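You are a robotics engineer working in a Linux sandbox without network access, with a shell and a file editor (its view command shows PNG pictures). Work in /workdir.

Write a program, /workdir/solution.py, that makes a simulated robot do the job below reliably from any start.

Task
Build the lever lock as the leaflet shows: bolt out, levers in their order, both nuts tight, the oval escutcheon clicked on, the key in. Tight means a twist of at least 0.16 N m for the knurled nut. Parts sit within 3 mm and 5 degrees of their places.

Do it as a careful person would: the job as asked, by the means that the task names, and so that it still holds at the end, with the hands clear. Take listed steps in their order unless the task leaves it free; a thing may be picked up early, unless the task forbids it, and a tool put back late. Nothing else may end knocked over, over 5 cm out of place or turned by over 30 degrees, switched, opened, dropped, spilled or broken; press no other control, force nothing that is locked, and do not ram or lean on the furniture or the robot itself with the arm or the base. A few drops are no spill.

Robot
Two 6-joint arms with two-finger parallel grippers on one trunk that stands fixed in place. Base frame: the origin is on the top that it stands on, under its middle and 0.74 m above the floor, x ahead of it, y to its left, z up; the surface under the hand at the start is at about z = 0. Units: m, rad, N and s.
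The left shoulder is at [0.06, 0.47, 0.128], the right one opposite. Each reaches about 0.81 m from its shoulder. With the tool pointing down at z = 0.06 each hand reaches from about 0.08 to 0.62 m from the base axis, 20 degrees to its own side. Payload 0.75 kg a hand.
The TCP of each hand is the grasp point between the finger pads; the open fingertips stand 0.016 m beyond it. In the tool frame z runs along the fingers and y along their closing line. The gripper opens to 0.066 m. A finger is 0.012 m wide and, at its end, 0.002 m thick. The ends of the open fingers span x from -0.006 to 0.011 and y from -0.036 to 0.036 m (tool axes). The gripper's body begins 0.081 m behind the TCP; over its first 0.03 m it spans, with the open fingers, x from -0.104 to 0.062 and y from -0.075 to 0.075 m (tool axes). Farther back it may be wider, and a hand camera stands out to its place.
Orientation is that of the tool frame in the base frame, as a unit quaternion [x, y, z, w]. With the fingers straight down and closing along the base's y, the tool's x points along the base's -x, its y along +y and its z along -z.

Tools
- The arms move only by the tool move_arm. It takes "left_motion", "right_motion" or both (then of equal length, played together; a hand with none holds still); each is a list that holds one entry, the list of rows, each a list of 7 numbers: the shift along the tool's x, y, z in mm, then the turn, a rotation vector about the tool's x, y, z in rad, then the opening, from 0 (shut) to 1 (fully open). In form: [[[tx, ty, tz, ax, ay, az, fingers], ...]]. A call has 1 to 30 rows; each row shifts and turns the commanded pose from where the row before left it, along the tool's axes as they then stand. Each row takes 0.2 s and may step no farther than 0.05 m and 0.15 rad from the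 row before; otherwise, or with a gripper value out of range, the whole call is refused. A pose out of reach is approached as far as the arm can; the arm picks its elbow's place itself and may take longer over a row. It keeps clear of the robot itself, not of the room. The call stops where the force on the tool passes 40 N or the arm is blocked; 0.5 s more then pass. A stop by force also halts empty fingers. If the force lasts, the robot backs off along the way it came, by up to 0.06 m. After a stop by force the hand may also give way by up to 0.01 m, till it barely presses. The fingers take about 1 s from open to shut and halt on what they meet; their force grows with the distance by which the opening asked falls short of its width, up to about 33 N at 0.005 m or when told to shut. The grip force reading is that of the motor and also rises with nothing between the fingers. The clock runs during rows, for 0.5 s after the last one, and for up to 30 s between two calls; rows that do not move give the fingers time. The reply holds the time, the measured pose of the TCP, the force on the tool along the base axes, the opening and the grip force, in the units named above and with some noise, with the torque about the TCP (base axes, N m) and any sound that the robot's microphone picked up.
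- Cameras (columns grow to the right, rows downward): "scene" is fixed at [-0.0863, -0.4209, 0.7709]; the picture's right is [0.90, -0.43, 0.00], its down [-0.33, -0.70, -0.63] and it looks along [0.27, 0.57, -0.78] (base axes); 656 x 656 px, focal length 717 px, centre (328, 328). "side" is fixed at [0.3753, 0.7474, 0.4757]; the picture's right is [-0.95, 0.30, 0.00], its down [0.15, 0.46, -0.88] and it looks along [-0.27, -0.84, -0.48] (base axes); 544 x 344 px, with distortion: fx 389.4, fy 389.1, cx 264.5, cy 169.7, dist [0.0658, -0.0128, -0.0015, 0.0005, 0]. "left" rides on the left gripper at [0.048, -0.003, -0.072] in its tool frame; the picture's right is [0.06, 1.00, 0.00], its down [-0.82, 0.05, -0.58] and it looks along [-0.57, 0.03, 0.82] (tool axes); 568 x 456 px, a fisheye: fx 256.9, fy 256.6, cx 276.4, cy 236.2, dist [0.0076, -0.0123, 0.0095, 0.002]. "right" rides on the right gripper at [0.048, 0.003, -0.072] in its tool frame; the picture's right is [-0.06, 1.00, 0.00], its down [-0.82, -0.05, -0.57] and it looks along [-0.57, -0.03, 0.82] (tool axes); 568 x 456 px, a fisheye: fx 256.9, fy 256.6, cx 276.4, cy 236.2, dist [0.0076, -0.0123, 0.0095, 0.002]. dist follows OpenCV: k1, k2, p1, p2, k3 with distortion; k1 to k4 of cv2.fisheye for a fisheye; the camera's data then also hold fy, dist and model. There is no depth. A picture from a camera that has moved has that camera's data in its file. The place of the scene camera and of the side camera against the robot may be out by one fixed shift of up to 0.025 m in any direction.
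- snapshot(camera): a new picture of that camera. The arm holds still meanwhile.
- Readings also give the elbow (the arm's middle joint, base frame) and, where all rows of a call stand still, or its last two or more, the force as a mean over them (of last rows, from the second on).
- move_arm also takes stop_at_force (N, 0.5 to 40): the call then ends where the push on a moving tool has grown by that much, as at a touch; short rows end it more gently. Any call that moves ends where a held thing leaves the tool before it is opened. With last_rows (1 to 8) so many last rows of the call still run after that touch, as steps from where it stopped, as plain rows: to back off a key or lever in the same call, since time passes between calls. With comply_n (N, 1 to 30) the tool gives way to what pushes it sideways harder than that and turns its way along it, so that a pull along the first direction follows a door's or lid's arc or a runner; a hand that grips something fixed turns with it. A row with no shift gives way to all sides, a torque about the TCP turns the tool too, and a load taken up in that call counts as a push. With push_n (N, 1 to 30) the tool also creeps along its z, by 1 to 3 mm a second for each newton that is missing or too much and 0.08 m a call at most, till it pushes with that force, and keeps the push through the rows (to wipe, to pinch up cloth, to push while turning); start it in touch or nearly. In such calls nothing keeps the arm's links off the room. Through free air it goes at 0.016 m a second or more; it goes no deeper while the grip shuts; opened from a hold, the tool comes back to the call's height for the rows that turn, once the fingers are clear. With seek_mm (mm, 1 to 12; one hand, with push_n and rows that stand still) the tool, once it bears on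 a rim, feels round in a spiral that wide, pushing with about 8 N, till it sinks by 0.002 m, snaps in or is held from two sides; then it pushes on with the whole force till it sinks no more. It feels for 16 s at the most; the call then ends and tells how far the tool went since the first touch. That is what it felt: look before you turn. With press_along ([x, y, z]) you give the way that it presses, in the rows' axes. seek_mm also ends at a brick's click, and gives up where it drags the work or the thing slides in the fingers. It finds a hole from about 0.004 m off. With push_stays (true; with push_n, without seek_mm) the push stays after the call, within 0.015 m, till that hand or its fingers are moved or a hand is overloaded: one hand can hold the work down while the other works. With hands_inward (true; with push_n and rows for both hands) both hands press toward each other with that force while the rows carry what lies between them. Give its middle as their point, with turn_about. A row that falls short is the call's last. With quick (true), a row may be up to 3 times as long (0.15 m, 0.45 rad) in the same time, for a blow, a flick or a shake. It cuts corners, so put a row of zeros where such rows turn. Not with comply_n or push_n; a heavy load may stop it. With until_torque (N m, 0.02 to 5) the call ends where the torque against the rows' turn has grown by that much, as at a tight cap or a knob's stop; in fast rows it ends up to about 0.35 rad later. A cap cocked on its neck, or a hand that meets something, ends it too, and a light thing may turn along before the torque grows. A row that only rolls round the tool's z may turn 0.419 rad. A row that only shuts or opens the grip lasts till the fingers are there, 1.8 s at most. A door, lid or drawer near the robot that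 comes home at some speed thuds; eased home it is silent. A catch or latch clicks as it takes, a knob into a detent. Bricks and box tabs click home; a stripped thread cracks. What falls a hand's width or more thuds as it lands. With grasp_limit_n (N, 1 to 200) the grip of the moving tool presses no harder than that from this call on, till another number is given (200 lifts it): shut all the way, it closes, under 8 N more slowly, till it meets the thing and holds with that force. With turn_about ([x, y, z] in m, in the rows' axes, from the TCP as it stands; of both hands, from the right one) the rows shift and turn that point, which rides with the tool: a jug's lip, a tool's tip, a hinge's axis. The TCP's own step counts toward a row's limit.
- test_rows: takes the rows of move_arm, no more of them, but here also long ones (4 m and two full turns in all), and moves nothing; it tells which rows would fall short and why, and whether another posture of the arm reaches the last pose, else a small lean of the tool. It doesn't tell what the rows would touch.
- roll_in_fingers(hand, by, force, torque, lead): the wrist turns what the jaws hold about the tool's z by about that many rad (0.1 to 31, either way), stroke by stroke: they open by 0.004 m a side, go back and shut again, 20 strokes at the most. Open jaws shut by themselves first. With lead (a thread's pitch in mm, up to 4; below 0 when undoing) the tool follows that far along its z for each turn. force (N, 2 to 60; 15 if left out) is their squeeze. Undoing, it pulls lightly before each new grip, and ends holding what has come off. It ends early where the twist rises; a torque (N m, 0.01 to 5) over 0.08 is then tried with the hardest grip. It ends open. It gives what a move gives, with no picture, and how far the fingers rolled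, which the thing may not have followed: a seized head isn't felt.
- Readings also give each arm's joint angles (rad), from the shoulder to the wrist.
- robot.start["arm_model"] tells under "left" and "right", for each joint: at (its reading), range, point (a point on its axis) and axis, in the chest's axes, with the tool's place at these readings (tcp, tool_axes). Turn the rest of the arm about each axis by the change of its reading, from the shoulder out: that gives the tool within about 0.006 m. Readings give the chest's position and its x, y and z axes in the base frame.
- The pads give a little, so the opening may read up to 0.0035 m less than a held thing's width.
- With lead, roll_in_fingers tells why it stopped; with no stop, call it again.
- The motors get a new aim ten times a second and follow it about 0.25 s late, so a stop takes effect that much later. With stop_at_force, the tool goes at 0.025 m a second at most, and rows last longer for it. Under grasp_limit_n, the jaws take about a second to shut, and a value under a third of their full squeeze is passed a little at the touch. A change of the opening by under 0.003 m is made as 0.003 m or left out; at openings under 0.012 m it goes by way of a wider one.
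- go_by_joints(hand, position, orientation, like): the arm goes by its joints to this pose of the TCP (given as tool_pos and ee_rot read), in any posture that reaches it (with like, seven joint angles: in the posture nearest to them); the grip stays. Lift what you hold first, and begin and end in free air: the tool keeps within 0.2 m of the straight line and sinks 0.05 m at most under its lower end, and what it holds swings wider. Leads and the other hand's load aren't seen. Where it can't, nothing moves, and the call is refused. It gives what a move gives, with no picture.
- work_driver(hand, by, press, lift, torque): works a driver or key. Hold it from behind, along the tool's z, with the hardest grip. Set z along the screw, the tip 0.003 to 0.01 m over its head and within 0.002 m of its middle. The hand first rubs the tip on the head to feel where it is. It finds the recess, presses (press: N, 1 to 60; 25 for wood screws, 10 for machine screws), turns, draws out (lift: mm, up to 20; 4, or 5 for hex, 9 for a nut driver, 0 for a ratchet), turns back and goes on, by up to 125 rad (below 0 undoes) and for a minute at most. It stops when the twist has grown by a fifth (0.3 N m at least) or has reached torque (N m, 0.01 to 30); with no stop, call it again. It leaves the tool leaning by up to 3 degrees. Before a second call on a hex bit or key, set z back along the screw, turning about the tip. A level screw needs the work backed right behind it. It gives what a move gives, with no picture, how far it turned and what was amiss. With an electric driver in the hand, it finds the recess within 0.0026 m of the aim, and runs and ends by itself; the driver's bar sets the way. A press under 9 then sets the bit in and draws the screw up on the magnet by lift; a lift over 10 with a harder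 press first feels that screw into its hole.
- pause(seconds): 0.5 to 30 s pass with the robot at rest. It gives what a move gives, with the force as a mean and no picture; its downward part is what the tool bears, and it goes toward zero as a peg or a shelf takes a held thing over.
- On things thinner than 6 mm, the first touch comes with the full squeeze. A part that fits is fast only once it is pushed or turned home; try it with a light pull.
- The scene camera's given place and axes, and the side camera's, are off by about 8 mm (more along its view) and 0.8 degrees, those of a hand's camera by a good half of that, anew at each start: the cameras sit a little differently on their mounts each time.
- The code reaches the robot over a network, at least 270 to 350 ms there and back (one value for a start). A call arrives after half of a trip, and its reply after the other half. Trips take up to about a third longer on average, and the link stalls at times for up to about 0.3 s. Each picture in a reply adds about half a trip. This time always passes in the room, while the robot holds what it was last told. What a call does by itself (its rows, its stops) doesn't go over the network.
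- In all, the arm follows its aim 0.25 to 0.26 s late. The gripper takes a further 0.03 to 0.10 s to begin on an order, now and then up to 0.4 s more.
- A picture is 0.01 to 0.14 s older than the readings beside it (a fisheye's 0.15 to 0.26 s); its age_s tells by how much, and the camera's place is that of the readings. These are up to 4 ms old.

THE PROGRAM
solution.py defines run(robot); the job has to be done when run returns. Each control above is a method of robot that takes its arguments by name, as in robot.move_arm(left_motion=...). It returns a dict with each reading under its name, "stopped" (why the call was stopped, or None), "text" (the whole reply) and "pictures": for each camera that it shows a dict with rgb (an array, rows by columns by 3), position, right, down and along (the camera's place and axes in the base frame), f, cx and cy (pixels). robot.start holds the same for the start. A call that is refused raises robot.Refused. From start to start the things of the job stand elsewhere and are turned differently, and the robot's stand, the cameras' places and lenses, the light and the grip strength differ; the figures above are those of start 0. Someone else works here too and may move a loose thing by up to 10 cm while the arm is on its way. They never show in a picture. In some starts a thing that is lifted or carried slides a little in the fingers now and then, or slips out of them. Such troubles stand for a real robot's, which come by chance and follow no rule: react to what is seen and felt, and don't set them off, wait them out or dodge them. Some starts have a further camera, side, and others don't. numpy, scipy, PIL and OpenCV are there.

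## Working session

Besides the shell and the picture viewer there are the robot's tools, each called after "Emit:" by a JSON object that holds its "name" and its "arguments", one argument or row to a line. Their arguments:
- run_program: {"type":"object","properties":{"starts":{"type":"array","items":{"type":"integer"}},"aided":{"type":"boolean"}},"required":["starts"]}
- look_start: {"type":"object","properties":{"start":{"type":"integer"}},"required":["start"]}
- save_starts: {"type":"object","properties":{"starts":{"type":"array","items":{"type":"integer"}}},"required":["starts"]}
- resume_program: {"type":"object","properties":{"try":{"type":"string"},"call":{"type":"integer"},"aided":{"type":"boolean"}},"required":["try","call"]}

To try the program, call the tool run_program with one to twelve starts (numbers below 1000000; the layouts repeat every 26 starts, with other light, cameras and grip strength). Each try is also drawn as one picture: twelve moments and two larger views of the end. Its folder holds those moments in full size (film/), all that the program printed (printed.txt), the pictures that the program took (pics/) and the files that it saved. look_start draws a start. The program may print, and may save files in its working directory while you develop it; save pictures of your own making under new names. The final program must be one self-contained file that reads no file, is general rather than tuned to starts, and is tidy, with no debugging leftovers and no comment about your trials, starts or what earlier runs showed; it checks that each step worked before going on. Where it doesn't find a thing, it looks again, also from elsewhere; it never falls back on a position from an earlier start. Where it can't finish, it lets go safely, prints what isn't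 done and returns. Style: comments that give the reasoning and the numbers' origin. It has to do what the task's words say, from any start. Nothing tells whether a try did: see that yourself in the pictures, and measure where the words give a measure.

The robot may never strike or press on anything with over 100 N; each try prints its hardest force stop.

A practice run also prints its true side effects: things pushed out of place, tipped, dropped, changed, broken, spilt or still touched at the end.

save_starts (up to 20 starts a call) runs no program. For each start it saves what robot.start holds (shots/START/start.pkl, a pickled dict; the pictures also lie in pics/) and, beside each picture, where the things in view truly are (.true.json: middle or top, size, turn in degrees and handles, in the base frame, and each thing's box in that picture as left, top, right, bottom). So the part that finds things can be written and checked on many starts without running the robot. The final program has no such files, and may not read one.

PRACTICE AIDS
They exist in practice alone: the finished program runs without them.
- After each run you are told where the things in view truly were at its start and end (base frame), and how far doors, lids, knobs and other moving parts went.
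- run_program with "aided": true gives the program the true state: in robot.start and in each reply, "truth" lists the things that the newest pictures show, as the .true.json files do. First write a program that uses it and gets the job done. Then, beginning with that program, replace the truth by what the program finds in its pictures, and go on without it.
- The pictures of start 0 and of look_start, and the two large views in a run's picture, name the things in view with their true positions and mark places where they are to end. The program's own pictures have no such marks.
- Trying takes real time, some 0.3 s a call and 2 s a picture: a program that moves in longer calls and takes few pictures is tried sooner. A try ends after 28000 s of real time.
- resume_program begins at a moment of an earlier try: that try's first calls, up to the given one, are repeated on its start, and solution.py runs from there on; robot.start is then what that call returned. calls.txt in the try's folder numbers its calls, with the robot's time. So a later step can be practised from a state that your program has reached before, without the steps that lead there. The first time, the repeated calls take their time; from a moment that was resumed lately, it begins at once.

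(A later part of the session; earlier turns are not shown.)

Emit:
{"name": "run_program", "arguments": {
  "starts": [8,9,1,2,3,4,13,21],
  "aided": true
}}

```text
start 8: the program ran to its end; ended at 2176 s after 899 calls; force stops 0; side effects: ll lever5 is still touched; picture: runs/017_start8/film.png
truly, at the start (base frame, m): lock bolt middle [0.39, 0.006, 0.025], turned 21.0 degrees; red-tipped lever middle [0.328, 0.276, 0.023], turned -90.0 degrees; white-tipped lever middle [0.181, 0.276, 0.023], turned -90.0 degrees; blue-tipped lever middle [0.254, 0.381, 0.023], turned -90.0 degrees; black-tipped lever middle [0.327, 0.381, 0.023], turned -90.0 degrees; green-tipped lever middle [0.18, 0.381, 0.023], turned -90.0 degrees; purple-tipped lever middle [0.253, 0.276, 0.023], turned -90.0 degrees; spring comb middle [0.43, 0.121, 0.01], turned -62.0 degrees; ward block middle [0.226, -0.168, 0.02], turned 166.0 degrees; lock cap middle [0.256, -0.02, 0.019], turned -90.0 degrees; six-lever key middle [0.183, -0.12, 0.054], turned -90.0 degrees; knurled nut middle [0.439, -0.121, 0.007], turned -13.0 degrees; knurled nut middle [0.283, -0.143, 0.019], turned 64.0 degrees; oval escutcheon middle [0.155, -0.005, 0.024], turned 0.0 degrees; lever lock case middle [0.261, 0.13, 0.03], turned -90.0 degrees; lock kit board middle [0.255, 0.13, 0.019], turned -90.0 degrees
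truly, at the end (base frame, m): lock bolt middle [0.352, -0.058, 0.025], turned -90.0 degrees; red-tipped lever middle [0.282, 0.12, 0.016], turned -90.0 degrees; white-tipped lever middle [0.285, 0.12, 0.019], turned -89.0 degrees; blue-tipped lever middle [0.284, 0.12, 0.021], turned -91.0 degrees; black-tipped lever middle [0.282, 0.12, 0.023], turned -91.0 degrees; green-tipped lever middle [0.181, 0.379, 0.023], turned -90.0 degrees; purple-tipped lever middle [0.283, 0.122, 0.047], turned -90.0 degrees; spring comb middle [0.306, 0.118, 0.025], turned -90.0 degrees; ward block middle [0.234, 0.136, 0.023], turned -90.0 degrees; lock cap middle [0.257, -0.022, 0.019], turned -90.0 degrees; six-lever key middle [0.184, -0.122, 0.054], turned -90.0 degrees; knurled nut middle [0.439, -0.121, 0.007], turned -13.0 degrees; knurled nut middle [0.284, -0.145, 0.019], turned 64.0 degrees; oval escutcheon middle [0.156, -0.006, 0.024], turned 0.0 degrees; lever lock case middle [0.263, 0.128, 0.03], turned -90.0 degrees; lock kit board middle [0.256, 0.128, 0.019], turned -90.0 degrees
[214] Trouble: the bolt does not go in
[322] Trouble: the bolt does not go in
[421] Trouble: the bolt cannot be seated as it is held
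[539] Trouble: the bolt does not go in
[656] Trouble: the bolt does not go in
[698] Trouble: the bolt cannot be seated as it is held
[719] Trouble: the red lever cannot be seated as it is held
[828] Trouble: the fingers do not get down beside the green lever
[839] Trouble: the fingers do not get down beside the green lever
[850] Trouble: the fingers do not get down beside the green lever
[853] Trouble: the left hand was stopped on its way
[864] Trouble: the fingers do not get down beside the green lever
[868] Trouble: the left hand was stopped on its way
[879] Trouble: the fingers do not get down beside the purple lever
follow(arm,path,*a,**k); T=arm.tool_at(path[-1]); A=arm.tool
                                            ~~~~~~~^^^^^^^^^^^^^^^^^
  File "solution.py", line 883, in follow
    reply = self.play([self.q + self.slack, *ahead, ahead[-1], path[-1]], **options)
  File "solution.py", line 863, in play
    reply = self.read(self.robot.move_arm(**{self.hand + "_motion": [rows[i:i + 30]]}, **options))
                      ~~~~~~~~~~~~~~~~~~~^^^^^^^^^^^^^^^^^^^^^^^^^^^^^^^^^^^^^^^^^^^^^^^^^^^^^^^^
  File "solution.py", line 1978, in call
    if t-CTX['t0']>CTX.get('budget',4200): raise RuntimeError('budget')
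                                           ^^^^^^^^^^^^^^^^^^^^^^^^^^^^
RuntimeError: budget

calls 899 secs 4202

start 9: the program ran to its end; ended at 2028 s after 775 calls; force stops 0; side effects: ll case is still touched; ll bolt is still touched; picture: runs/017_start9/film.png
truly, at the start (base frame, m): lock bolt middle [0.355, -0.002, 0.025], turned -90.0 degrees; red-tipped lever middle [0.328, 0.276, 0.023], turned -90.0 degrees; white-tipped lever middle [0.181, 0.276, 0.023], turned -90.0 degrees; blue-tipped lever middle [0.254, 0.381, 0.023], turned -90.0 degrees; black-tipped lever middle [0.327, 0.381, 0.023], turned -90.0 degrees; green-tipped lever middle [0.18, 0.381, 0.023], turned -90.0 degrees; purple-tipped lever middle [0.253, 0.276, 0.023], turned -90.0 degrees; spring comb middle [0.379, 0.226, 0.022], turned -37.0 degrees; ward block middle [0.127, 0.295, 0.02], turned 89.0 degrees; lock cap middle [0.256, -0.02, 0.019], turned -90.0 degrees; six-lever key middle [0.183, -0.12, 0.054], turned -90.0 degrees; knurled nut middle [0.247, -0.144, 0.019], turned -118.0 degrees; knurled nut middle [0.416, -0.117, 0.007], turned -161.0 degrees; oval escutcheon middle [0.155, -0.005, 0.024], turned 0.0 degrees; lock leaflet middle [0.539, 0.182, 0.133], turned -83.0 degrees; lever lock case middle [0.261, 0.13, 0.03], turned -90.0 degrees
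truly, at the end (base frame, m): lock bolt middle [0.285, 0.145, 0.028], turned -91.0 degrees; red-tipped lever middle [0.329, 0.275, 0.023], turned -90.0 degrees; white-tipped lever middle [0.182, 0.275, 0.023], turned -90.0 degrees; blue-tipped lever middle [0.256, 0.38, 0.023], turned -90.0 degrees; black-tipped lever middle [0.328, 0.38, 0.023], turned -90.0 degrees; green-tipped lever middle [0.181, 0.38, 0.023], turned -90.0 degrees; purple-tipped lever middle [0.255, 0.275, 0.023], turned -90.0 degrees; spring comb middle [0.306, 0.118, 0.025], turned -90.0 degrees; ward block middle [0.234, 0.136, 0.023], turned -90.0 degrees; lock cap middle [0.257, -0.021, 0.019], turned -90.0 degrees; six-lever key middle [0.185, -0.121, 0.054], turned -90.0 degrees; knurled nut middle [0.248, -0.145, 0.019], turned -118.0 degrees; knurled nut middle [0.416, -0.117, 0.007], turned -161.0 degrees; oval escutcheon middle [0.156, -0.006, 0.024], turned 0.0 degrees; lever lock case middle [0.263, 0.128, 0.03], turned -90.0 degrees; lock kit board middle [0.256, 0.129, 0.019], turned -90.0 degrees
[204] Trouble: the bolt does not go in
[328] Trouble: the bolt does not go in
[440] Trouble: the bolt does not go in
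[553] Trouble: the bolt does not go in
[665] Trouble: the bolt does not go in
 r=f(*a,**k)
  File "solution.py", line 1670, in check_hand
    view, others = scene.look(arm), scene.things(part)
                   ~~~~~~~~~~^^^^^
  File "solution.py", line 2005, in g
    r=f(*a,**k)
  File "solution.py", line 1352, in look
    view = arm.place(arm.snapshot())
                     ~~~~~~~~~~~~^^
  File "solution.py", line 921, in snapshot
    return View(self.robot.snapshot(camera=self.hand)["pictures"][self.hand])
                ~~~~~~~~~~~~~~~~~~~^^^^^^^^^^^^^^^^^^
  File "solution.py", line 1978, in call
    if t-CTX['t0']>CTX.get('budget',4200): raise RuntimeError('budget')
                                           ^^^^^^^^^^^^^^^^^^^^^^^^^^^^
RuntimeError: budget

calls 775 secs 4203

start 1: the program ran to its end; ended at 1917 s after 647 calls; force stops 0; side effects: none; picture: runs/017_start1/film.png
truly, at the start (base frame, m): lock bolt middle [0.356, 0.212, 0.018], turned 92.0 degrees; red-tipped lever middle [0.277, 0.226, 0.023], turned -90.0 degrees; white-tipped lever middle [0.13, 0.226, 0.023], turned -90.0 degrees; blue-tipped lever middle [0.204, 0.331, 0.023], turned -90.0 degrees; black-tipped lever middle [0.276, 0.331, 0.023], turned -90.0 degrees; green-tipped lever middle [0.13, 0.331, 0.023], turned -90.0 degrees; purple-tipped lever middle [0.203, 0.226, 0.023], turned -90.0 degrees; spring comb middle [0.357, 0.13, 0.011], turned 152.0 degrees; ward block middle [0.119, 0.042, 0.02], turned 111.0 degrees; lock cap middle [0.206, -0.07, 0.019], turned -90.0 degrees; six-lever key middle [0.133, -0.17, 0.054], turned -90.0 degrees; knurled nut middle [0.328, -0.169, 0.019], turned 53.0 degrees; knurled nut middle [0.382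, -0.149, 0.007], turned 12.0 degrees; oval escutcheon middle [0.105, -0.055, 0.024], turned 0.0 degrees; lever lock case middle [0.211, 0.08, 0.03], turned -90.0 degrees; lock kit board middle [0.205, 0.08, 0.019], turned -90.0 degrees
truly, at the end (base frame, m): lock bolt middle [0.234, 0.098, 0.028], turned -90.0 degrees; red-tipped lever middle [0.23, 0.071, 0.019], turned -89.0 degrees; white-tipped lever middle [0.234, 0.072, 0.022], turned -90.0 degrees; blue-tipped lever middle [0.233, 0.072, 0.024], turned -90.0 degrees; black-tipped lever middle [0.23, 0.072, 0.026], turned -91.0 degrees; green-tipped lever middle [0.13, 0.331, 0.023], turned -90.0 degrees; purple-tipped lever middle [0.231, 0.072, 0.029], turned -90.0 degrees; spring comb middle [0.365, 0.13, 0.004], turned 140.0 degrees; ward block middle [0.183, 0.087, 0.023], turned -90.0 degrees; lock cap middle [0.206, -0.07, 0.019], turned -90.0 degrees; six-lever key middle [0.134, -0.17, 0.054], turned -90.0 degrees; knurled nut middle [0.328, -0.169, 0.019], turned 53.0 degrees; knurled nut middle [0.382, -0.149, 0.007], turned 12.0 degrees; oval escutcheon middle [0.105, -0.055, 0.024], turned 0.0 degrees; lock leaflet middle [0.52, 0.122, 0.133], turned -82.0 degrees; lever lock case middle [0.211, 0.08, 0.03], turned -90.0 degrees
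[59] Trouble: the spring comb is not where it was
[69] Trouble: the spring comb is not where it was
[85] Trouble: the spring comb is not where it was
[93] Trouble: the spring comb is not where it was
[105] Trouble: the spring comb is not where it was
[121] Trouble: the spring comb is not where it was
[193] Trouble: the bolt is not down in its place
[248] Trouble: the red lever cannot be seated as it is held
[368] Trouble: the fingers do not get down beside the green lever
[379] Trouble: the fingers do not get down beside the green lever
[390] Trouble: the fingers do not get down beside the green lever
[401] Trouble: the fingers do not get down beside the green lever
[412] Trouble: the fingers do not get down beside the green lever
[423] Trouble: the fingers do not get down beside the green lever
[432] Trouble: the fingers do not get down beside the purple lever
[443] Trouble: the fingers do not get down beside the purple lever
[475] Trouble: the cap is not where it was
[517] Trouble: the cap is not where it was
[523] Trouble: the cap is not where it was
[529] Trouble: the cap is not where it was
[612] Trouble: the cap was not found
[641] Trouble: the cap is not where it was
[647] BAD ['spring comb', 'green lever', 'cap']
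calls 647 secs 2572

start 2: the program ran to its end; ended at 1818 s after 719 calls; force stops 0; side effects: none; picture: runs/017_start2/film.png
truly, at the start (base frame, m): lock bolt middle [0.355, -0.003, 0.025], turned -90.0 degrees; red-tipped lever middle [0.328, 0.276, 0.023], turned -90.0 degrees; white-tipped lever middle [0.181, 0.276, 0.023], turned -90.0 degrees; blue-tipped lever middle [0.254, 0.381, 0.023], turned -90.0 degrees; black-tipped lever middle [0.327, 0.381, 0.023], turned -90.0 degrees; green-tipped lever middle [0.18, 0.381, 0.023], turned -90.0 degrees; purple-tipped lever middle [0.253, 0.276, 0.023], turned -90.0 degrees; spring comb middle [0.414, -0.037, 0.004], turned 25.0 degrees; ward block middle [0.17, 0.071, 0.02], turned 102.0 degrees; lock cap middle [0.256, -0.02, 0.019], turned -90.0 degrees; six-lever key middle [0.183, -0.12, 0.054], turned -90.0 degrees; knurled nut middle [0.363, -0.134, 0.019], turned -123.0 degrees; knurled nut middle [0.283, -0.178, 0.012], turned 159.0 degrees; oval escutcheon middle [0.155, -0.005, 0.024], turned 0.0 degrees; lever lock case middle [0.261, 0.13, 0.03], turned -90.0 degrees; lock kit board middle [0.255, 0.13, 0.019], turned -90.0 degrees
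truly, at the end (base frame, m): lock bolt middle [0.285, 0.146, 0.028], turned -90.0 degrees; red-tipped lever middle [0.282, 0.119, 0.019], turned -90.0 degrees; white-tipped lever middle [0.286, 0.119, 0.022], turned -90.0 degrees; blue-tipped lever middle [0.284, 0.119, 0.024], turned -90.0 degrees; black-tipped lever middle [0.281, 0.12, 0.026], turned -90.0 degrees; green-tipped lever middle [0.181, 0.379, 0.023], turned -90.0 degrees; purple-tipped lever middle [0.283, 0.12, 0.029], turned -90.0 degrees; spring comb middle [0.306, 0.118, 0.025], turned 90.0 degrees; ward block middle [0.234, 0.136, 0.023], turned -90.0 degrees; lock cap middle [0.257, -0.022, 0.019], turned -90.0 degrees; six-lever key middle [0.184, -0.122, 0.054], turned -90.0 degrees; knurled nut middle [0.364, -0.136, 0.019], turned -123.0 degrees; knurled nut middle [0.281, -0.18, 0.011], turned 159.0 degrees; oval escutcheon middle [0.156, -0.007, 0.024], turned 0.0 degrees; lever lock case middle [0.263, 0.128, 0.03], turned -90.0 degrees; lock kit board middle [0.256, 0.128, 0.019], turned -90.0 degrees
[237] Trouble: the bolt does not go in
[348] Trouble: the bolt does not go in
[460] Trouble: the bolt does not go in
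[629] Trouble: no way to take the green lever
[633] Trouble: no way to take the green lever
[637] Trouble: no way to take the green lever
[641] Trouble: no way to take the green lever
[645] Trouble: no way to take the green lever
[649] Trouble: no way to take the green lever
[683] Trouble: the fingers do not get down beside the cap
[689] Trouble: the cap is not where it was
[695] Trouble: the cap is not where it was
[701] Trouble: the cap is not where it was
[707] Trouble: the cap is not where it was
[713] Trouble: the cap is not where it was
[719] BAD ['green lever', 'cap']
calls 719 secs 3430

start 3: the program ran to its end; ended at 2065 s after 814 calls; force stops 0; side effects: none; picture: runs/017_start3/film.png
truly, at the start (base frame, m): lock bolt middle [0.382, 0.005, 0.025], turned 104.0 degrees; red-tipped lever middle [0.328, 0.276, 0.023], turned -90.0 degrees; white-tipped lever middle [0.181, 0.276, 0.023], turned -90.0 degrees; blue-tipped lever middle [0.254, 0.381, 0.023], turned -90.0 degrees; black-tipped lever middle [0.327, 0.381, 0.023], turned -90.0 degrees; green-tipped lever middle [0.18, 0.381, 0.023], turned -90.0 degrees; purple-tipped lever middle [0.253, 0.276, 0.023], turned -90.0 degrees; spring comb middle [0.402, 0.095, 0.017], turned 173.0 degrees; ward block middle [0.148, 0.157, 0.02], turned 153.0 degrees; lock cap middle [0.256, -0.02, 0.019], turned -90.0 degrees; six-lever key middle [0.183, -0.12, 0.054], turned -90.0 degrees; knurled nut middle [0.342, -0.157, 0.019], turned 50.0 degrees; knurled nut middle [0.249, -0.213, 0.007], turned 103.0 degrees; oval escutcheon middle [0.155, -0.005, 0.024], turned 0.0 degrees; lever lock case middle [0.261, 0.13, 0.03], turned -90.0 degrees; lock kit board middle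 [0.255, 0.13, 0.019], turned -90.0 degrees
truly, at the end (base frame, m): lock bolt middle [0.285, 0.146, 0.028], turned -90.0 degrees; red-tipped lever middle [0.283, 0.12, 0.019], turned -90.0 degrees; white-tipped lever middle [0.286, 0.12, 0.022], turned -90.0 degrees; blue-tipped lever middle [0.284, 0.12, 0.024], turned -90.0 degrees; black-tipped lever middle [0.282, 0.12, 0.026], turned -90.0 degrees; green-tipped lever middle [0.181, 0.38, 0.023], turned -90.0 degrees; purple-tipped lever middle [0.283, 0.12, 0.029], turned -90.0 degrees; spring comb middle [0.305, 0.118, 0.025], turned -90.0 degrees; ward block middle [0.234, 0.136, 0.023], turned -90.0 degrees; lock cap middle [0.257, -0.021, 0.019], turned -90.0 degrees; six-lever key middle [0.185, -0.121, 0.054], turned -90.0 degrees; knurled nut middle [0.343, -0.158, 0.019], turned 50.0 degrees; knurled nut middle [0.249, -0.213, 0.007], turned 103.0 degrees; oval escutcheon middle [0.156, -0.006, 0.024], turned 0.0 degrees; lever lock case middle [0.263, 0.128, 0.03], turned -90.0 degrees; lock kit board middle [0.256, 0.129, 0.019], turned -90.0 degrees
[169] Trouble: the bolt cannot be seated as it is held
[259] Trouble: the bolt cannot be seated as it is held
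[376] Trouble: the bolt does not go in
[400] Trouble: the left hand was stopped on its way
[506] Trouble: no way to take the red lever
[518] Trouble: the red lever cannot be seated as it is held
[586] Trouble: no way to take the blue lever
[615] Trouble: no way to take the black lever
[639] Trouble: no way to take the green lever
[666] Trouble: the fingers do not get down beside the green lever
[678] Trouble: the fingers do not get down beside the green lever
[689] Trouble: the fingers do not get down beside the green lever
[700] Trouble: the fingers do not get down beside the green lever
[712] Trouble: the fingers do not get down beside the green lever
[715] Trouble: no way to take the purple lever
[727] Trouble: the fingers do not get down beside the purple lever
[738] Trouble: the fingers do not get down beside the purple lever
[778] Trouble: the cap is not where it was
[784] Trouble: the cap is not where it was
[790] Trouble: the cap is not where it was
[796] Trouble: the cap is not where it was
[802] Trouble: the cap is not where it was
[808] Trouble: the cap is not where it was
[814] BAD ['green lever', 'cap']
calls 814 secs 3628

start 4: the program ran to its end; ended at 2209 s after 861 calls; force stops 0; side effects: ll lever0 is still touched; picture: runs/017_start4/film.png
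truly, at the start (base frame, m): lock bolt middle [0.406, -0.014, 0.018], turned -89.0 degrees; red-tipped lever middle [0.328, 0.276, 0.023], turned -90.0 degrees; white-tipped lever middle [0.181, 0.276, 0.023], turned -90.0 degrees; blue-tipped lever middle [0.254, 0.381, 0.023], turned -90.0 degrees; black-tipped lever middle [0.327, 0.381, 0.023], turned -90.0 degrees; green-tipped lever middle [0.18, 0.381, 0.023], turned -90.0 degrees; purple-tipped lever middle [0.253, 0.276, 0.023], turned -90.0 degrees; spring comb middle [0.403, 0.345, 0.01], turned -94.0 degrees; ward block middle [0.106, 0.325, 0.015], turned -144.0 degrees; lock cap middle [0.258, -0.013, 0.019], turned 88.0 degrees; six-lever key middle [0.183, -0.12, 0.054], turned -90.0 degrees; knurled nut middle [0.274, -0.203, 0.007], turned 25.0 degrees; knurled nut middle [0.421, -0.136, 0.007], turned -28.0 degrees; oval escutcheon middle [0.155, -0.005, 0.024], turned 0.0 degrees; lever lock case middle [0.261, 0.13, 0.03], turned -90.0 degrees; lock kit board middle [0.255, 0.13, 0.019], turned -90.0 degrees
truly, at the end (base frame, m): lock bolt middle [0.352, -0.058, 0.025], turned -90.0 degrees; red-tipped lever middle [0.283, 0.124, 0.052], turned -90.0 degrees; white-tipped lever middle [0.182, 0.274, 0.023], turned -90.0 degrees; blue-tipped lever middle [0.256, 0.379, 0.023], turned -90.0 degrees; black-tipped lever middle [0.328, 0.379, 0.023], turned -90.0 degrees; green-tipped lever middle [0.182, 0.379, 0.023], turned -90.0 degrees; purple-tipped lever middle [0.255, 0.274, 0.023], turned -90.0 degrees; spring comb middle [0.306, 0.118, 0.025], turned 90.0 degrees; ward block middle [0.104, 0.324, 0.015], turned -147.0 degrees; lock cap middle [0.259, -0.015, 0.019], turned 88.0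 degrees; six-lever key middle [0.185, -0.122, 0.054], turned -90.0 degrees; knurled nut middle [0.274, -0.203, 0.007], turned 25.0 degrees; knurled nut middle [0.421, -0.136, 0.007], turned -28.0 degrees; oval escutcheon middle [0.156, -0.007, 0.024], turned 0.0 degrees; lever lock case middle [0.263, 0.128, 0.03], turned -90.0 degrees; lock kit board middle [0.257, 0.128, 0.019], turned -90.0 degrees
[107] Trouble: the fingers do not get down beside the ward block
[118] Trouble: the fingers do not get down beside the ward block
[128] Trouble: the fingers do not get down beside the ward block
[138] Trouble: the fingers do not get down beside the ward block
[148] Trouble: the fingers do not get down beside the ward block
[158] Trouble: the fingers do not get down beside the ward block
[296] Trouble: the bolt does not go in
[411] Trouble: the bolt does not go in
[549] Trouble: the bolt does not go in
[572] Trouble: the bolt cannot be seated as it is held
[686] Trouble: the bolt does not go in
[808] Trouble: the bolt does not go in
[831] Trouble: the red lever cannot be seated as it is held
[834] Trouble: the left hand was stopped on its way
 r=f(*a,**k)
  File "solution.py", line 1670, in check_hand
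    view, others = scene.look(arm), scene.things(part)
                   ~~~~~~~~~~^^^^^
  File "solution.py", line 2005, in g
    r=f(*a,**k)
  File "solution.py", line 1352, in look
    view = arm.place(arm.snapshot())
                     ~~~~~~~~~~~~^^
  File "solution.py", line 921, in snapshot
    return View(self.robot.snapshot(camera=self.hand)["pictures"][self.hand])
                ~~~~~~~~~~~~~~~~~~~^^^^^^^^^^^^^^^^^^
  File "solution.py", line 1978, in call
    if t-CTX['t0']>CTX.get('budget',4200): raise RuntimeError('budget')
                                           ^^^^^^^^^^^^^^^^^^^^^^^^^^^^
RuntimeError: budget

calls 861 secs 4202

start 13: the program ran to its end; ended at 2629 s after 948 calls; force stops 0; side effects: ll key is still touched; picture: runs/017_start13/film.png
truly, at the start (base frame, m): lock bolt middle [0.34, -0.023, 0.025], turned -73.0 degrees; red-tipped lever middle [0.278, 0.226, 0.023], turned -90.0 degrees; white-tipped lever middle [0.131, 0.226, 0.023], turned -90.0 degrees; blue-tipped lever middle [0.204, 0.331, 0.023], turned -90.0 degrees; black-tipped lever middle [0.277, 0.331, 0.023], turned -90.0 degrees; green-tipped lever middle [0.13, 0.331, 0.023], turned -90.0 degrees; purple-tipped lever middle [0.203, 0.226, 0.023], turned -90.0 degrees; spring comb middle [0.322, 0.106, 0.022], turned 156.0 degrees; ward block middle [0.059, 0.34, 0.016], turned -42.0 degrees; lock cap middle [0.206, -0.07, 0.019], turned -90.0 degrees; six-lever key middle [0.133, -0.17, 0.054], turned -90.0 degrees; knurled nut middle [0.333, -0.151, 0.019], turned 60.0 degrees; knurled nut middle [0.231, -0.253, 0.007], turned -162.0 degrees; oval escutcheon middle [0.105, -0.055, 0.024], turned 0.0 degrees; lock leaflet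 middle [0.505, 0.15, 0.133], turned -96.0 degrees; lever lock case middle [0.211, 0.08, 0.03], turned -90.0 degrees
truly, at the end (base frame, m): lock bolt middle [0.234, 0.096, 0.028], turned -90.0 degrees; red-tipped lever middle [0.232, 0.07, 0.019], turned -90.0 degrees; white-tipped lever middle [0.234, 0.07, 0.022], turned -89.0 degrees; blue-tipped lever middle [0.232, 0.07, 0.024], turned -89.0 degrees; black-tipped lever middle [0.23, 0.07, 0.026], turned -90.0 degrees; green-tipped lever middle [0.131, 0.33, 0.023], turned -90.0 degrees; purple-tipped lever middle [0.232, 0.07, 0.029], turned -90.0 degrees; spring comb middle [0.255, 0.068, 0.025], turned 90.0 degrees; ward block middle [0.057, 0.339, 0.015], turned -45.0 degrees; lock cap middle [0.211, 0.078, 0.042], turned -90.0 degrees; six-lever key middle [0.202, 0.088, 0.098], turned -89.0 degrees; knurled nut middle [0.253, 0.127, 0.044], turned -171.0 degrees; knurled nut middle [0.185, 0.001, 0.023], turned -91.0 degrees; oval escutcheon middle [0.198, 0.082, 0.051], turned -95.0 degrees; lever lock case middle [0.212, 0.078, 0.03], turned -90.0 degrees; lock kit board middle [0.206, 0.079, 0.019], turned -90.0 degrees
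[62] Trouble: the fingers do not get down beside the ward block
[75] Trouble: the fingers do not get down beside the ward block
[88] Trouble: the fingers do not get down beside the ward block
[101] Trouble: the fingers do not get down beside the ward block
[114] Trouble: the fingers do not get down beside the ward block
[126] Trouble: the fingers do not get down beside the ward block
[142] Trouble: the bolt cannot be seated as it is held
[258] Trouble: the bolt does not go in
[344] Trouble: the red lever cannot be seated as it is held
[469] Trouble: the fingers do not get down beside the green lever
[480] Trouble: the fingers do not get down beside the green lever
[491] Trouble: the fingers do not get down beside the green lever
[502] Trouble: the fingers do not get down beside the green lever
[513] Trouble: the fingers do not get down beside the green lever
[524] Trouble: the fingers do not get down beside the green lever
[534] Trouble: the fingers do not get down beside the purple lever
[545] Trouble: the fingers do not get down beside the purple lever
[713] Trouble: the nut has come off its stud
[720] Trouble: the nut is not where it was
[759] Trouble: the nut has come off its stud
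[801] Trouble: the nut has come off its stud
[823] Trouble: no way to take the nut
[827] Trouble: no way to take the nut
[897] Trouble: the escutcheon is not down in its place
[901] Trouble: no way to take the escutcheon
[905] Trouble: no way to take the escutcheon
[909] Trouble: no way to take the escutcheon
[913] Trouble: no way to take the escutcheon
[917] Trouble: no way to take the escutcheon
[922] Trouble: the key is not where it was
 r=f(*a,**k)
  File "solution.py", line 1670, in check_hand
    view, others = scene.look(arm), scene.things(part)
                   ~~~~~~~~~~^^^^^
  File "solution.py", line 2005, in g
    r=f(*a,**k)
  File "solution.py", line 1352, in look
    view = arm.place(arm.snapshot())
                     ~~~~~~~~~~~~^^
  File "solution.py", line 921, in snapshot
    return View(self.robot.snapshot(camera=self.hand)["pictures"][self.hand])
                ~~~~~~~~~~~~~~~~~~~^^^^^^^^^^^^^^^^^^
  File "solution.py", line 1978, in call
    if t-CTX['t0']>CTX.get('budget',4200): raise RuntimeError('budget')
                                           ^^^^^^^^^^^^^^^^^^^^^^^^^^^^
RuntimeError: budget

calls 948 secs 4200

start 21: the program ran to its end; ended at 2203 s after 880 calls; force stops 0; side effects: ll cap is still touched; picture: runs/017_start21/film.png
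truly, at the start (base frame, m): lock bolt middle [0.43, 0.084, 0.013], turned 85.0 degrees; red-tipped lever middle [0.328, 0.276, 0.023], turned -90.0 degrees; white-tipped lever middle [0.181, 0.276, 0.023], turned -90.0 degrees; blue-tipped lever middle [0.254, 0.381, 0.023], turned -90.0 degrees; black-tipped lever middle [0.327, 0.381, 0.023], turned -90.0 degrees; green-tipped lever middle [0.18, 0.381, 0.023], turned -90.0 degrees; purple-tipped lever middle [0.253, 0.276, 0.023], turned -90.0 degrees; spring comb middle [0.427, 0.336, 0.01], turned 44.0 degrees; ward block middle [0.112, -0.066, 0.017], turned -175.0 degrees; lock cap middle [0.256, -0.02, 0.019], turned -90.0 degrees; six-lever key middle [0.183, -0.12, 0.054], turned -90.0 degrees; knurled nut middle [0.412, -0.148, 0.011], turned -98.0 degrees; knurled nut middle [0.328, -0.217, 0.007], turned -106.0 degrees; oval escutcheon middle [0.155, -0.005, 0.024], turned 0.0 degrees; lever lock case middle [0.261, 0.13, 0.03], turned -90.0 degrees; lock kit board middle [0.255, 0.13, 0.019], turned -90.0 degrees
truly, at the end (base frame, m): lock bolt middle [0.354, -0.059, 0.025], turned -90.0 degrees; red-tipped lever middle [0.283, 0.119, 0.016], turned -90.0 degrees; white-tipped lever middle [0.286, 0.119, 0.019], turned -89.0 degrees; blue-tipped lever middle [0.285, 0.119, 0.021], turned -89.0 degrees; black-tipped lever middle [0.282, 0.119, 0.023], turned -90.0 degrees; green-tipped lever middle [0.182, 0.379, 0.023], turned -90.0 degrees; purple-tipped lever middle [0.283, 0.119, 0.026], turned -88.0 degrees; spring comb middle [0.306, 0.116, 0.025], turned -90.0 degrees; ward block middle [0.235, 0.135, 0.023], turned -90.0 degrees; lock cap middle [0.264, 0.127, 0.048], turned -90.0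 degrees; six-lever key middle [0.185, -0.122, 0.054], turned -90.0 degrees; knurled nut middle [0.412, -0.148, 0.011], turned -98.0 degrees; knurled nut middle [0.328, -0.217, 0.007], turned -106.0 degrees; oval escutcheon middle [0.157, -0.007, 0.024], turned 0.0 degrees; lever lock case middle [0.264, 0.127, 0.03], turned -90.0 degrees; lock kit board middle [0.257, 0.128, 0.019], turned -90.0 degrees
[205] Trouble: the bolt does not go in
[226] Trouble: the bolt cannot be seated as it is held
[338] Trouble: the bolt does not go in
[449] Trouble: the bolt does not go in
[565] Trouble: the bolt does not go in
[679] Trouble: the bolt does not go in
[809] Trouble: no way to take the green lever
[813] Trouble: no way to take the green lever
[817] Trouble: no way to take the green lever
[821] Trouble: no way to take the green lever
[825] Trouble: no way to take the green lever
[829] Trouble: no way to take the green lever
 r=f(*a,**k)
  File "solution.py", line 1670, in check_hand
    view, others = scene.look(arm), scene.things(part)
                   ~~~~~~~~~~^^^^^
  File "solution.py", line 2005, in g
    r=f(*a,**k)
  File "solution.py", line 1352, in look
    view = arm.place(arm.snapshot())
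                     ~~~~~~~~~~~~^^
  File "solution.py", line 921, in snapshot
    return View(self.robot.snapshot(camera=self.hand)["pictures"][self.hand])
                ~~~~~~~~~~~~~~~~~~~^^^^^^^^^^^^^^^^^^
  File "solution.py", line 1978, in call
    if t-CTX['t0']>CTX.get('budget',4200): raise RuntimeError('budget')
                                           ^^^^^^^^^^^^^^^^^^^^^^^^^^^^
RuntimeError: budget

calls 880 secs 4203
```

```bash
cd /workdir && ls && wc -l src/*.py && ls runs | tail -20 && cat o14 | tail -60
```

```text
__pycache__
anch5.py
cams5.pkl
cams5b.pkl
case_fit.pkl
case_fit2.pkl
case_fit3.pkl
dev.py
ex
fg.py
finger.pkl
inhand.pkl
inhand2.pkl
inhand_r0.pkl
inhand_r1.pkl
logs.py
m_case.py
m_case2.py
m_case3.py
m_finger.py
m_parts.py
mk.sh
mont.py
o1
o14
o2
old
pics
runs
s1.py
s10.py
s11.py
s12.py
s13.py
s14.py
s2.py
s3.py
s4.py
s5.py
s5b.py
s6.py
s7.py
s8.py
s9.py
s9b.py
shots
solution.py
src
start0
t.py
t2.py
t3.py
t4.py
t5.py
t6.py
t8.pkl
truth.py
v
   218 src/a_geometry.py
   217 src/b_view.py
    57 src/c_chain.py
    75 src/d_fingers.py
   195 src/e_parts.py
   186 src/f_arm.py
    85 src/g_relief.py
   208 src/h_search.py
   135 src/j_scene.py
   143 src/k_planning.py
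   119 src/l_finding.py
   193 src/m_handling.py
   133 src/n_steps.py
    99 src/z_log.py
  2063 total
014_start29
014_start30
014_start6
015_start11
015_start12
015_start9
016_start1
016_start2
016_start3
016_start4
016_start8
016_start9
017_start1
017_start13
017_start2
017_start21
017_start3
017_start4
017_start8
017_start9
013_start2 nut err 1  [r w23.4 c1.4 lean9->0 at [  -5. -105.] t90 11s] [l w23.4 c1.7 lean37->52 at [  -5. -105.] t0 5s] [l w23.4 c7.8 lean0 seat 1s]
013_start3 spring comb err 2  [l w7.7 c1.3 lean24->0 at [ 90. -20.] t0 3s] [l w44 c8.7 lean0 seat 0s]
013_start3 bolt err 1  [r w40 c0.5 lean0->0 at [  90. -188.] t0 1s] [l w26 c8.0 lean0 seat 0s]
013_start3 green lever err 1  FAIL
013_start3 nut err 1  [r w23.4 c2.1 lean37->53 at [  -5. -105.] t90 7s] [l w23.4 c1.7 lean37->52 at [  -5. -105.] t0 5s] [l w23.4 c7.4 lean0 seat 0s]
013_start3 nut err 1  [r w23.4 c0.5 lean0->0 at [  -5. -105.] t0 9s] [l w23.4 c7.4 lean0 seat 0s]
013_start4 bolt err 2  [l w40 c0.5 lean1->30 at [  90. -188.] t0 1s] [l w26 c8.1 lean0 seat 0s]
013_start4 green lever err 1  FAIL
013_start4 nut err 1  [r w23.4 c2.0 lean37->52 at [  -5. -105.] t90 17s] [l w23.4 c1.7 lean37->53 at [  -5. -105.] t0 3s] [l w23.4 c7.4 lean0 seat 1s]
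013_start4 nut err 1  [r w23.4 c2.2 lean38->53 at [ -10. -150.] t90 6s] [r w23.4 c2.0 lean45->45 at [  -5. -105.] t0 4s] [l w23.4 c7.4 lean0 seat 0s]
013_start5 spring comb err 1  [l w19 c2.4 lean0->0 at [-95.   0.] t90 3s] [r w44 c2.6 lean37->52 at [  90. -150.] t0 0s] [l w44 c8.6 lean0 seat 0s]
013_start5 ward block err 2  [l w22 c0.5 lean0->0 at [90. 40.] t0 1s] [l w48 c7.1 lean0 seat 0s]
013_start5 bolt err 2  [l w26 c0.8 lean10->15 at [-213.   60.] t0 1s] [l w26 c8.0 lean0 seat 0s]
013_start5 green lever err 1  FAIL
013_start5 nut err 1  [r w23.4 c0.5 lean0->0 at [  -5. -105.] t0 10s] [l w23.4 c7.3 lean0 seat 1s]
013_start5 nut err 1  [r w23.4 c1.8 lean38->53 at [  -5. -105.] t0 4s] [l w23.4 c7.3 lean0 seat 1s]
014_start6 bolt err 5  [l w26 c10.8 lean13 seat 0s]
014_start6 cap err 6  [l w37.8 c7.3 lean0 seat 0s]
014_start6 nut err 9  FAIL
014_start6 nut err 22  [r w23.4 c1.7 lean37->52 at [ -10. -150.] t90 4s] [r w23.4 c1.7 lean37->53 at [  -5. -105.] t0 3s] [l w23.4 c7.8 lean0 seat 0s]
014_start6 key err 27  [l w28 c12.5 lean30 seat 0s]
014_start13 nut err 1  [r w23.4 c0.5 lean0->0 at [  -5. -105.] t0 10s] [l w23.4 c7.9 lean0 seat 0s]
014_start13 nut err 3  [r w23.4 c0.5 lean0->0 at [  -5. -105.] t0 15s] [l w23.4 c7.9 lean0 seat 1s]
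014_start15 bolt err 1  [r w26 c0.6 lean4->15 at [  90. -188.] t0 2s] [l w26 c7.6 lean0 seat 0s]
014_start15 green lever err 1  FAIL
014_start15 nut err 1  [r w23.4 c0.5 lean0->0 at [  -5. -105.] t0 14s] [l w23.4 c7.1 lean0 seat 0s]
014_start15 nut err 1  [r w23.4 c2.8 lean42->52 at [  -5. -105.] t0 2s] [l w23.4 c7.1 lean0 seat 0s]
014_start18 spring comb err 263  [l w44 c8.7 lean0 seat 0s]
014_start18 bolt err 1  [r w40 c0.5 lean0->0 at [  90. -188.] t0 2s] [l w26 c8.1 lean0 seat 0s]
014_start18 red lever err 5  [l w33.0 c7.9 lean0 seat 0s]
014_start18 white lever err 289  FAIL
014_start18 black lever err 6  [l w35.0 c6.9 lean0 seat 0s]
014_start18 green lever err 4  FAIL
014_start18 nut err 1  [r w23.4 c0.5 lean0->0 at [  -5. -105.] t0 11s] [l w23.4 c7.4 lean0 seat 0s]
014_start18 nut err 1  [r w23.4 c0.5 lean0->0 at [  -5. -105.] t0 8s] [l w23.4 c7.4 lean0 seat 0s]
014_start19 bolt err 2  [r w40 c0.8 lean8->8 at [  90. -188.] t0 2s] [l w26 c7.8 lean0 seat 0s]
014_start19 nut err 1  [r w23.4 c0.5 lean0->0 at [  -5. -105.] t0 10s] [l w23.4 c7.1 lean0 seat 0s]
014_start19 nut err 1  [r w23.4 c0.5 lean0->0 at [  -5. -105.] t0 9s] [l w23.4 c7.1 lean0 seat 0s]
014_start20 spring comb err 2  [l w44 c2.0 lean0->0 at [ 90. -20.] t90 4s] [l w44 c2.6 lean37->52 at [ 90. -20.] t0 1s] [l w44 c8.6 lean0 seat 0s]
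014_start20 nut err 2  [r w23.4 c0.5 lean0->0 at [  -5. -105.] t0 6s] [l w23.4 c7.3 lean0 seat 0s]
014_start20 nut err 2  [r w23.4 c0.5 lean0->0 at [  -5. -105.] t0 9s] [l w23.4 c7.3 lean0 seat 0s]
014_start21 green lever err 1  FAIL
014_start21 nut err 2  [r w23.4 c0.5 lean0->0 at [  -5. -105.] t0 8s] [l w23.4 c7.8 lean0 seat 1s]
014_start21 nut err 3  [r w23.4 c1.8 lean38->53 at [  -5. -105.] t0 2s] [l w23.4 c7.8 lean0 seat 0s]
014_start28 spring comb err 1  [r w19 c0.5 lean0->0 at [  60. -345.] t90 3s] [r w44 c2.6 lean37->53 at [ 90. -20.] t0 2s] [l w44 c8.6 lean0 seat 0s]
014_start28 green lever err 1  FAIL
014_start28 nut err 1  [r w23.4 c0.5 lean0->0 at [  -5. -105.] t0 11s] [l w23.4 c7.2 lean0 seat 0s]
014_start28 nut err 1  [r w23.4 c4.7 lean39->53 at [  -5. -105.] t0 2s] [l w23.4 c7.2 lean0 seat 0s]
014_start29 spring comb err 4  [l w7.7 c1.2 lean22->0 at [ 90. -20.] t0 2s] [l w44 c8.0 lean0 seat 0s]
014_start29 ward block err 4  [l w48 c6.5 lean0 seat 0s]
014_start29 bolt err 1  [r w40 c0.5 lean0->0 at [  90. -188.] t0 2s] [l w26 c7.5 lean0 seat 0s]
014_start29 red lever err 5  [l w33.0 c7.2 lean0 seat 0s]
014_start29 black lever err 6  [l w35.0 c6.2 lean0 seat 0s]
014_start29 green lever err 1  FAIL
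014_start29 nut err 1  [r w23.4 c2.1 lean38->52 at [  -5. -105.] t90 6s] [l w23.4 c1.7 lean37->53 at [  -5. -105.] t0 2s] [l w23.4 c6.6 lean0 seat 0s]
014_start29 nut err 0  [r w23.4 c0.5 lean0->0 at [  -5. -105.] t0 11s] [l w23.4 c6.6 lean0 seat 0s]
014_start30 bolt err 2  [l w40 c0.5 lean1->30 at [  90. -188.] t0 1s] [l w26 c7.9 lean0 seat 0s]
014_start30 green lever err 1  FAIL
014_start30 nut err 1  [r w23.4 c2.1 lean37->53 at [  -5. -105.] t90 7s] [l w23.4 c1.7 lean37->52 at [  -5. -105.] t0 3s] [l w23.4 c7.2 lean0 seat 1s]
014_start30 nut err 1  [r w23.4 c2.0 lean37->52 at [ -10. -150.] t90 9s] [r w23.4 c2.0 lean45->45 at [  -5. -105.] t0 4s] [l w23.4 c7.2 lean0 seat 0s]
```

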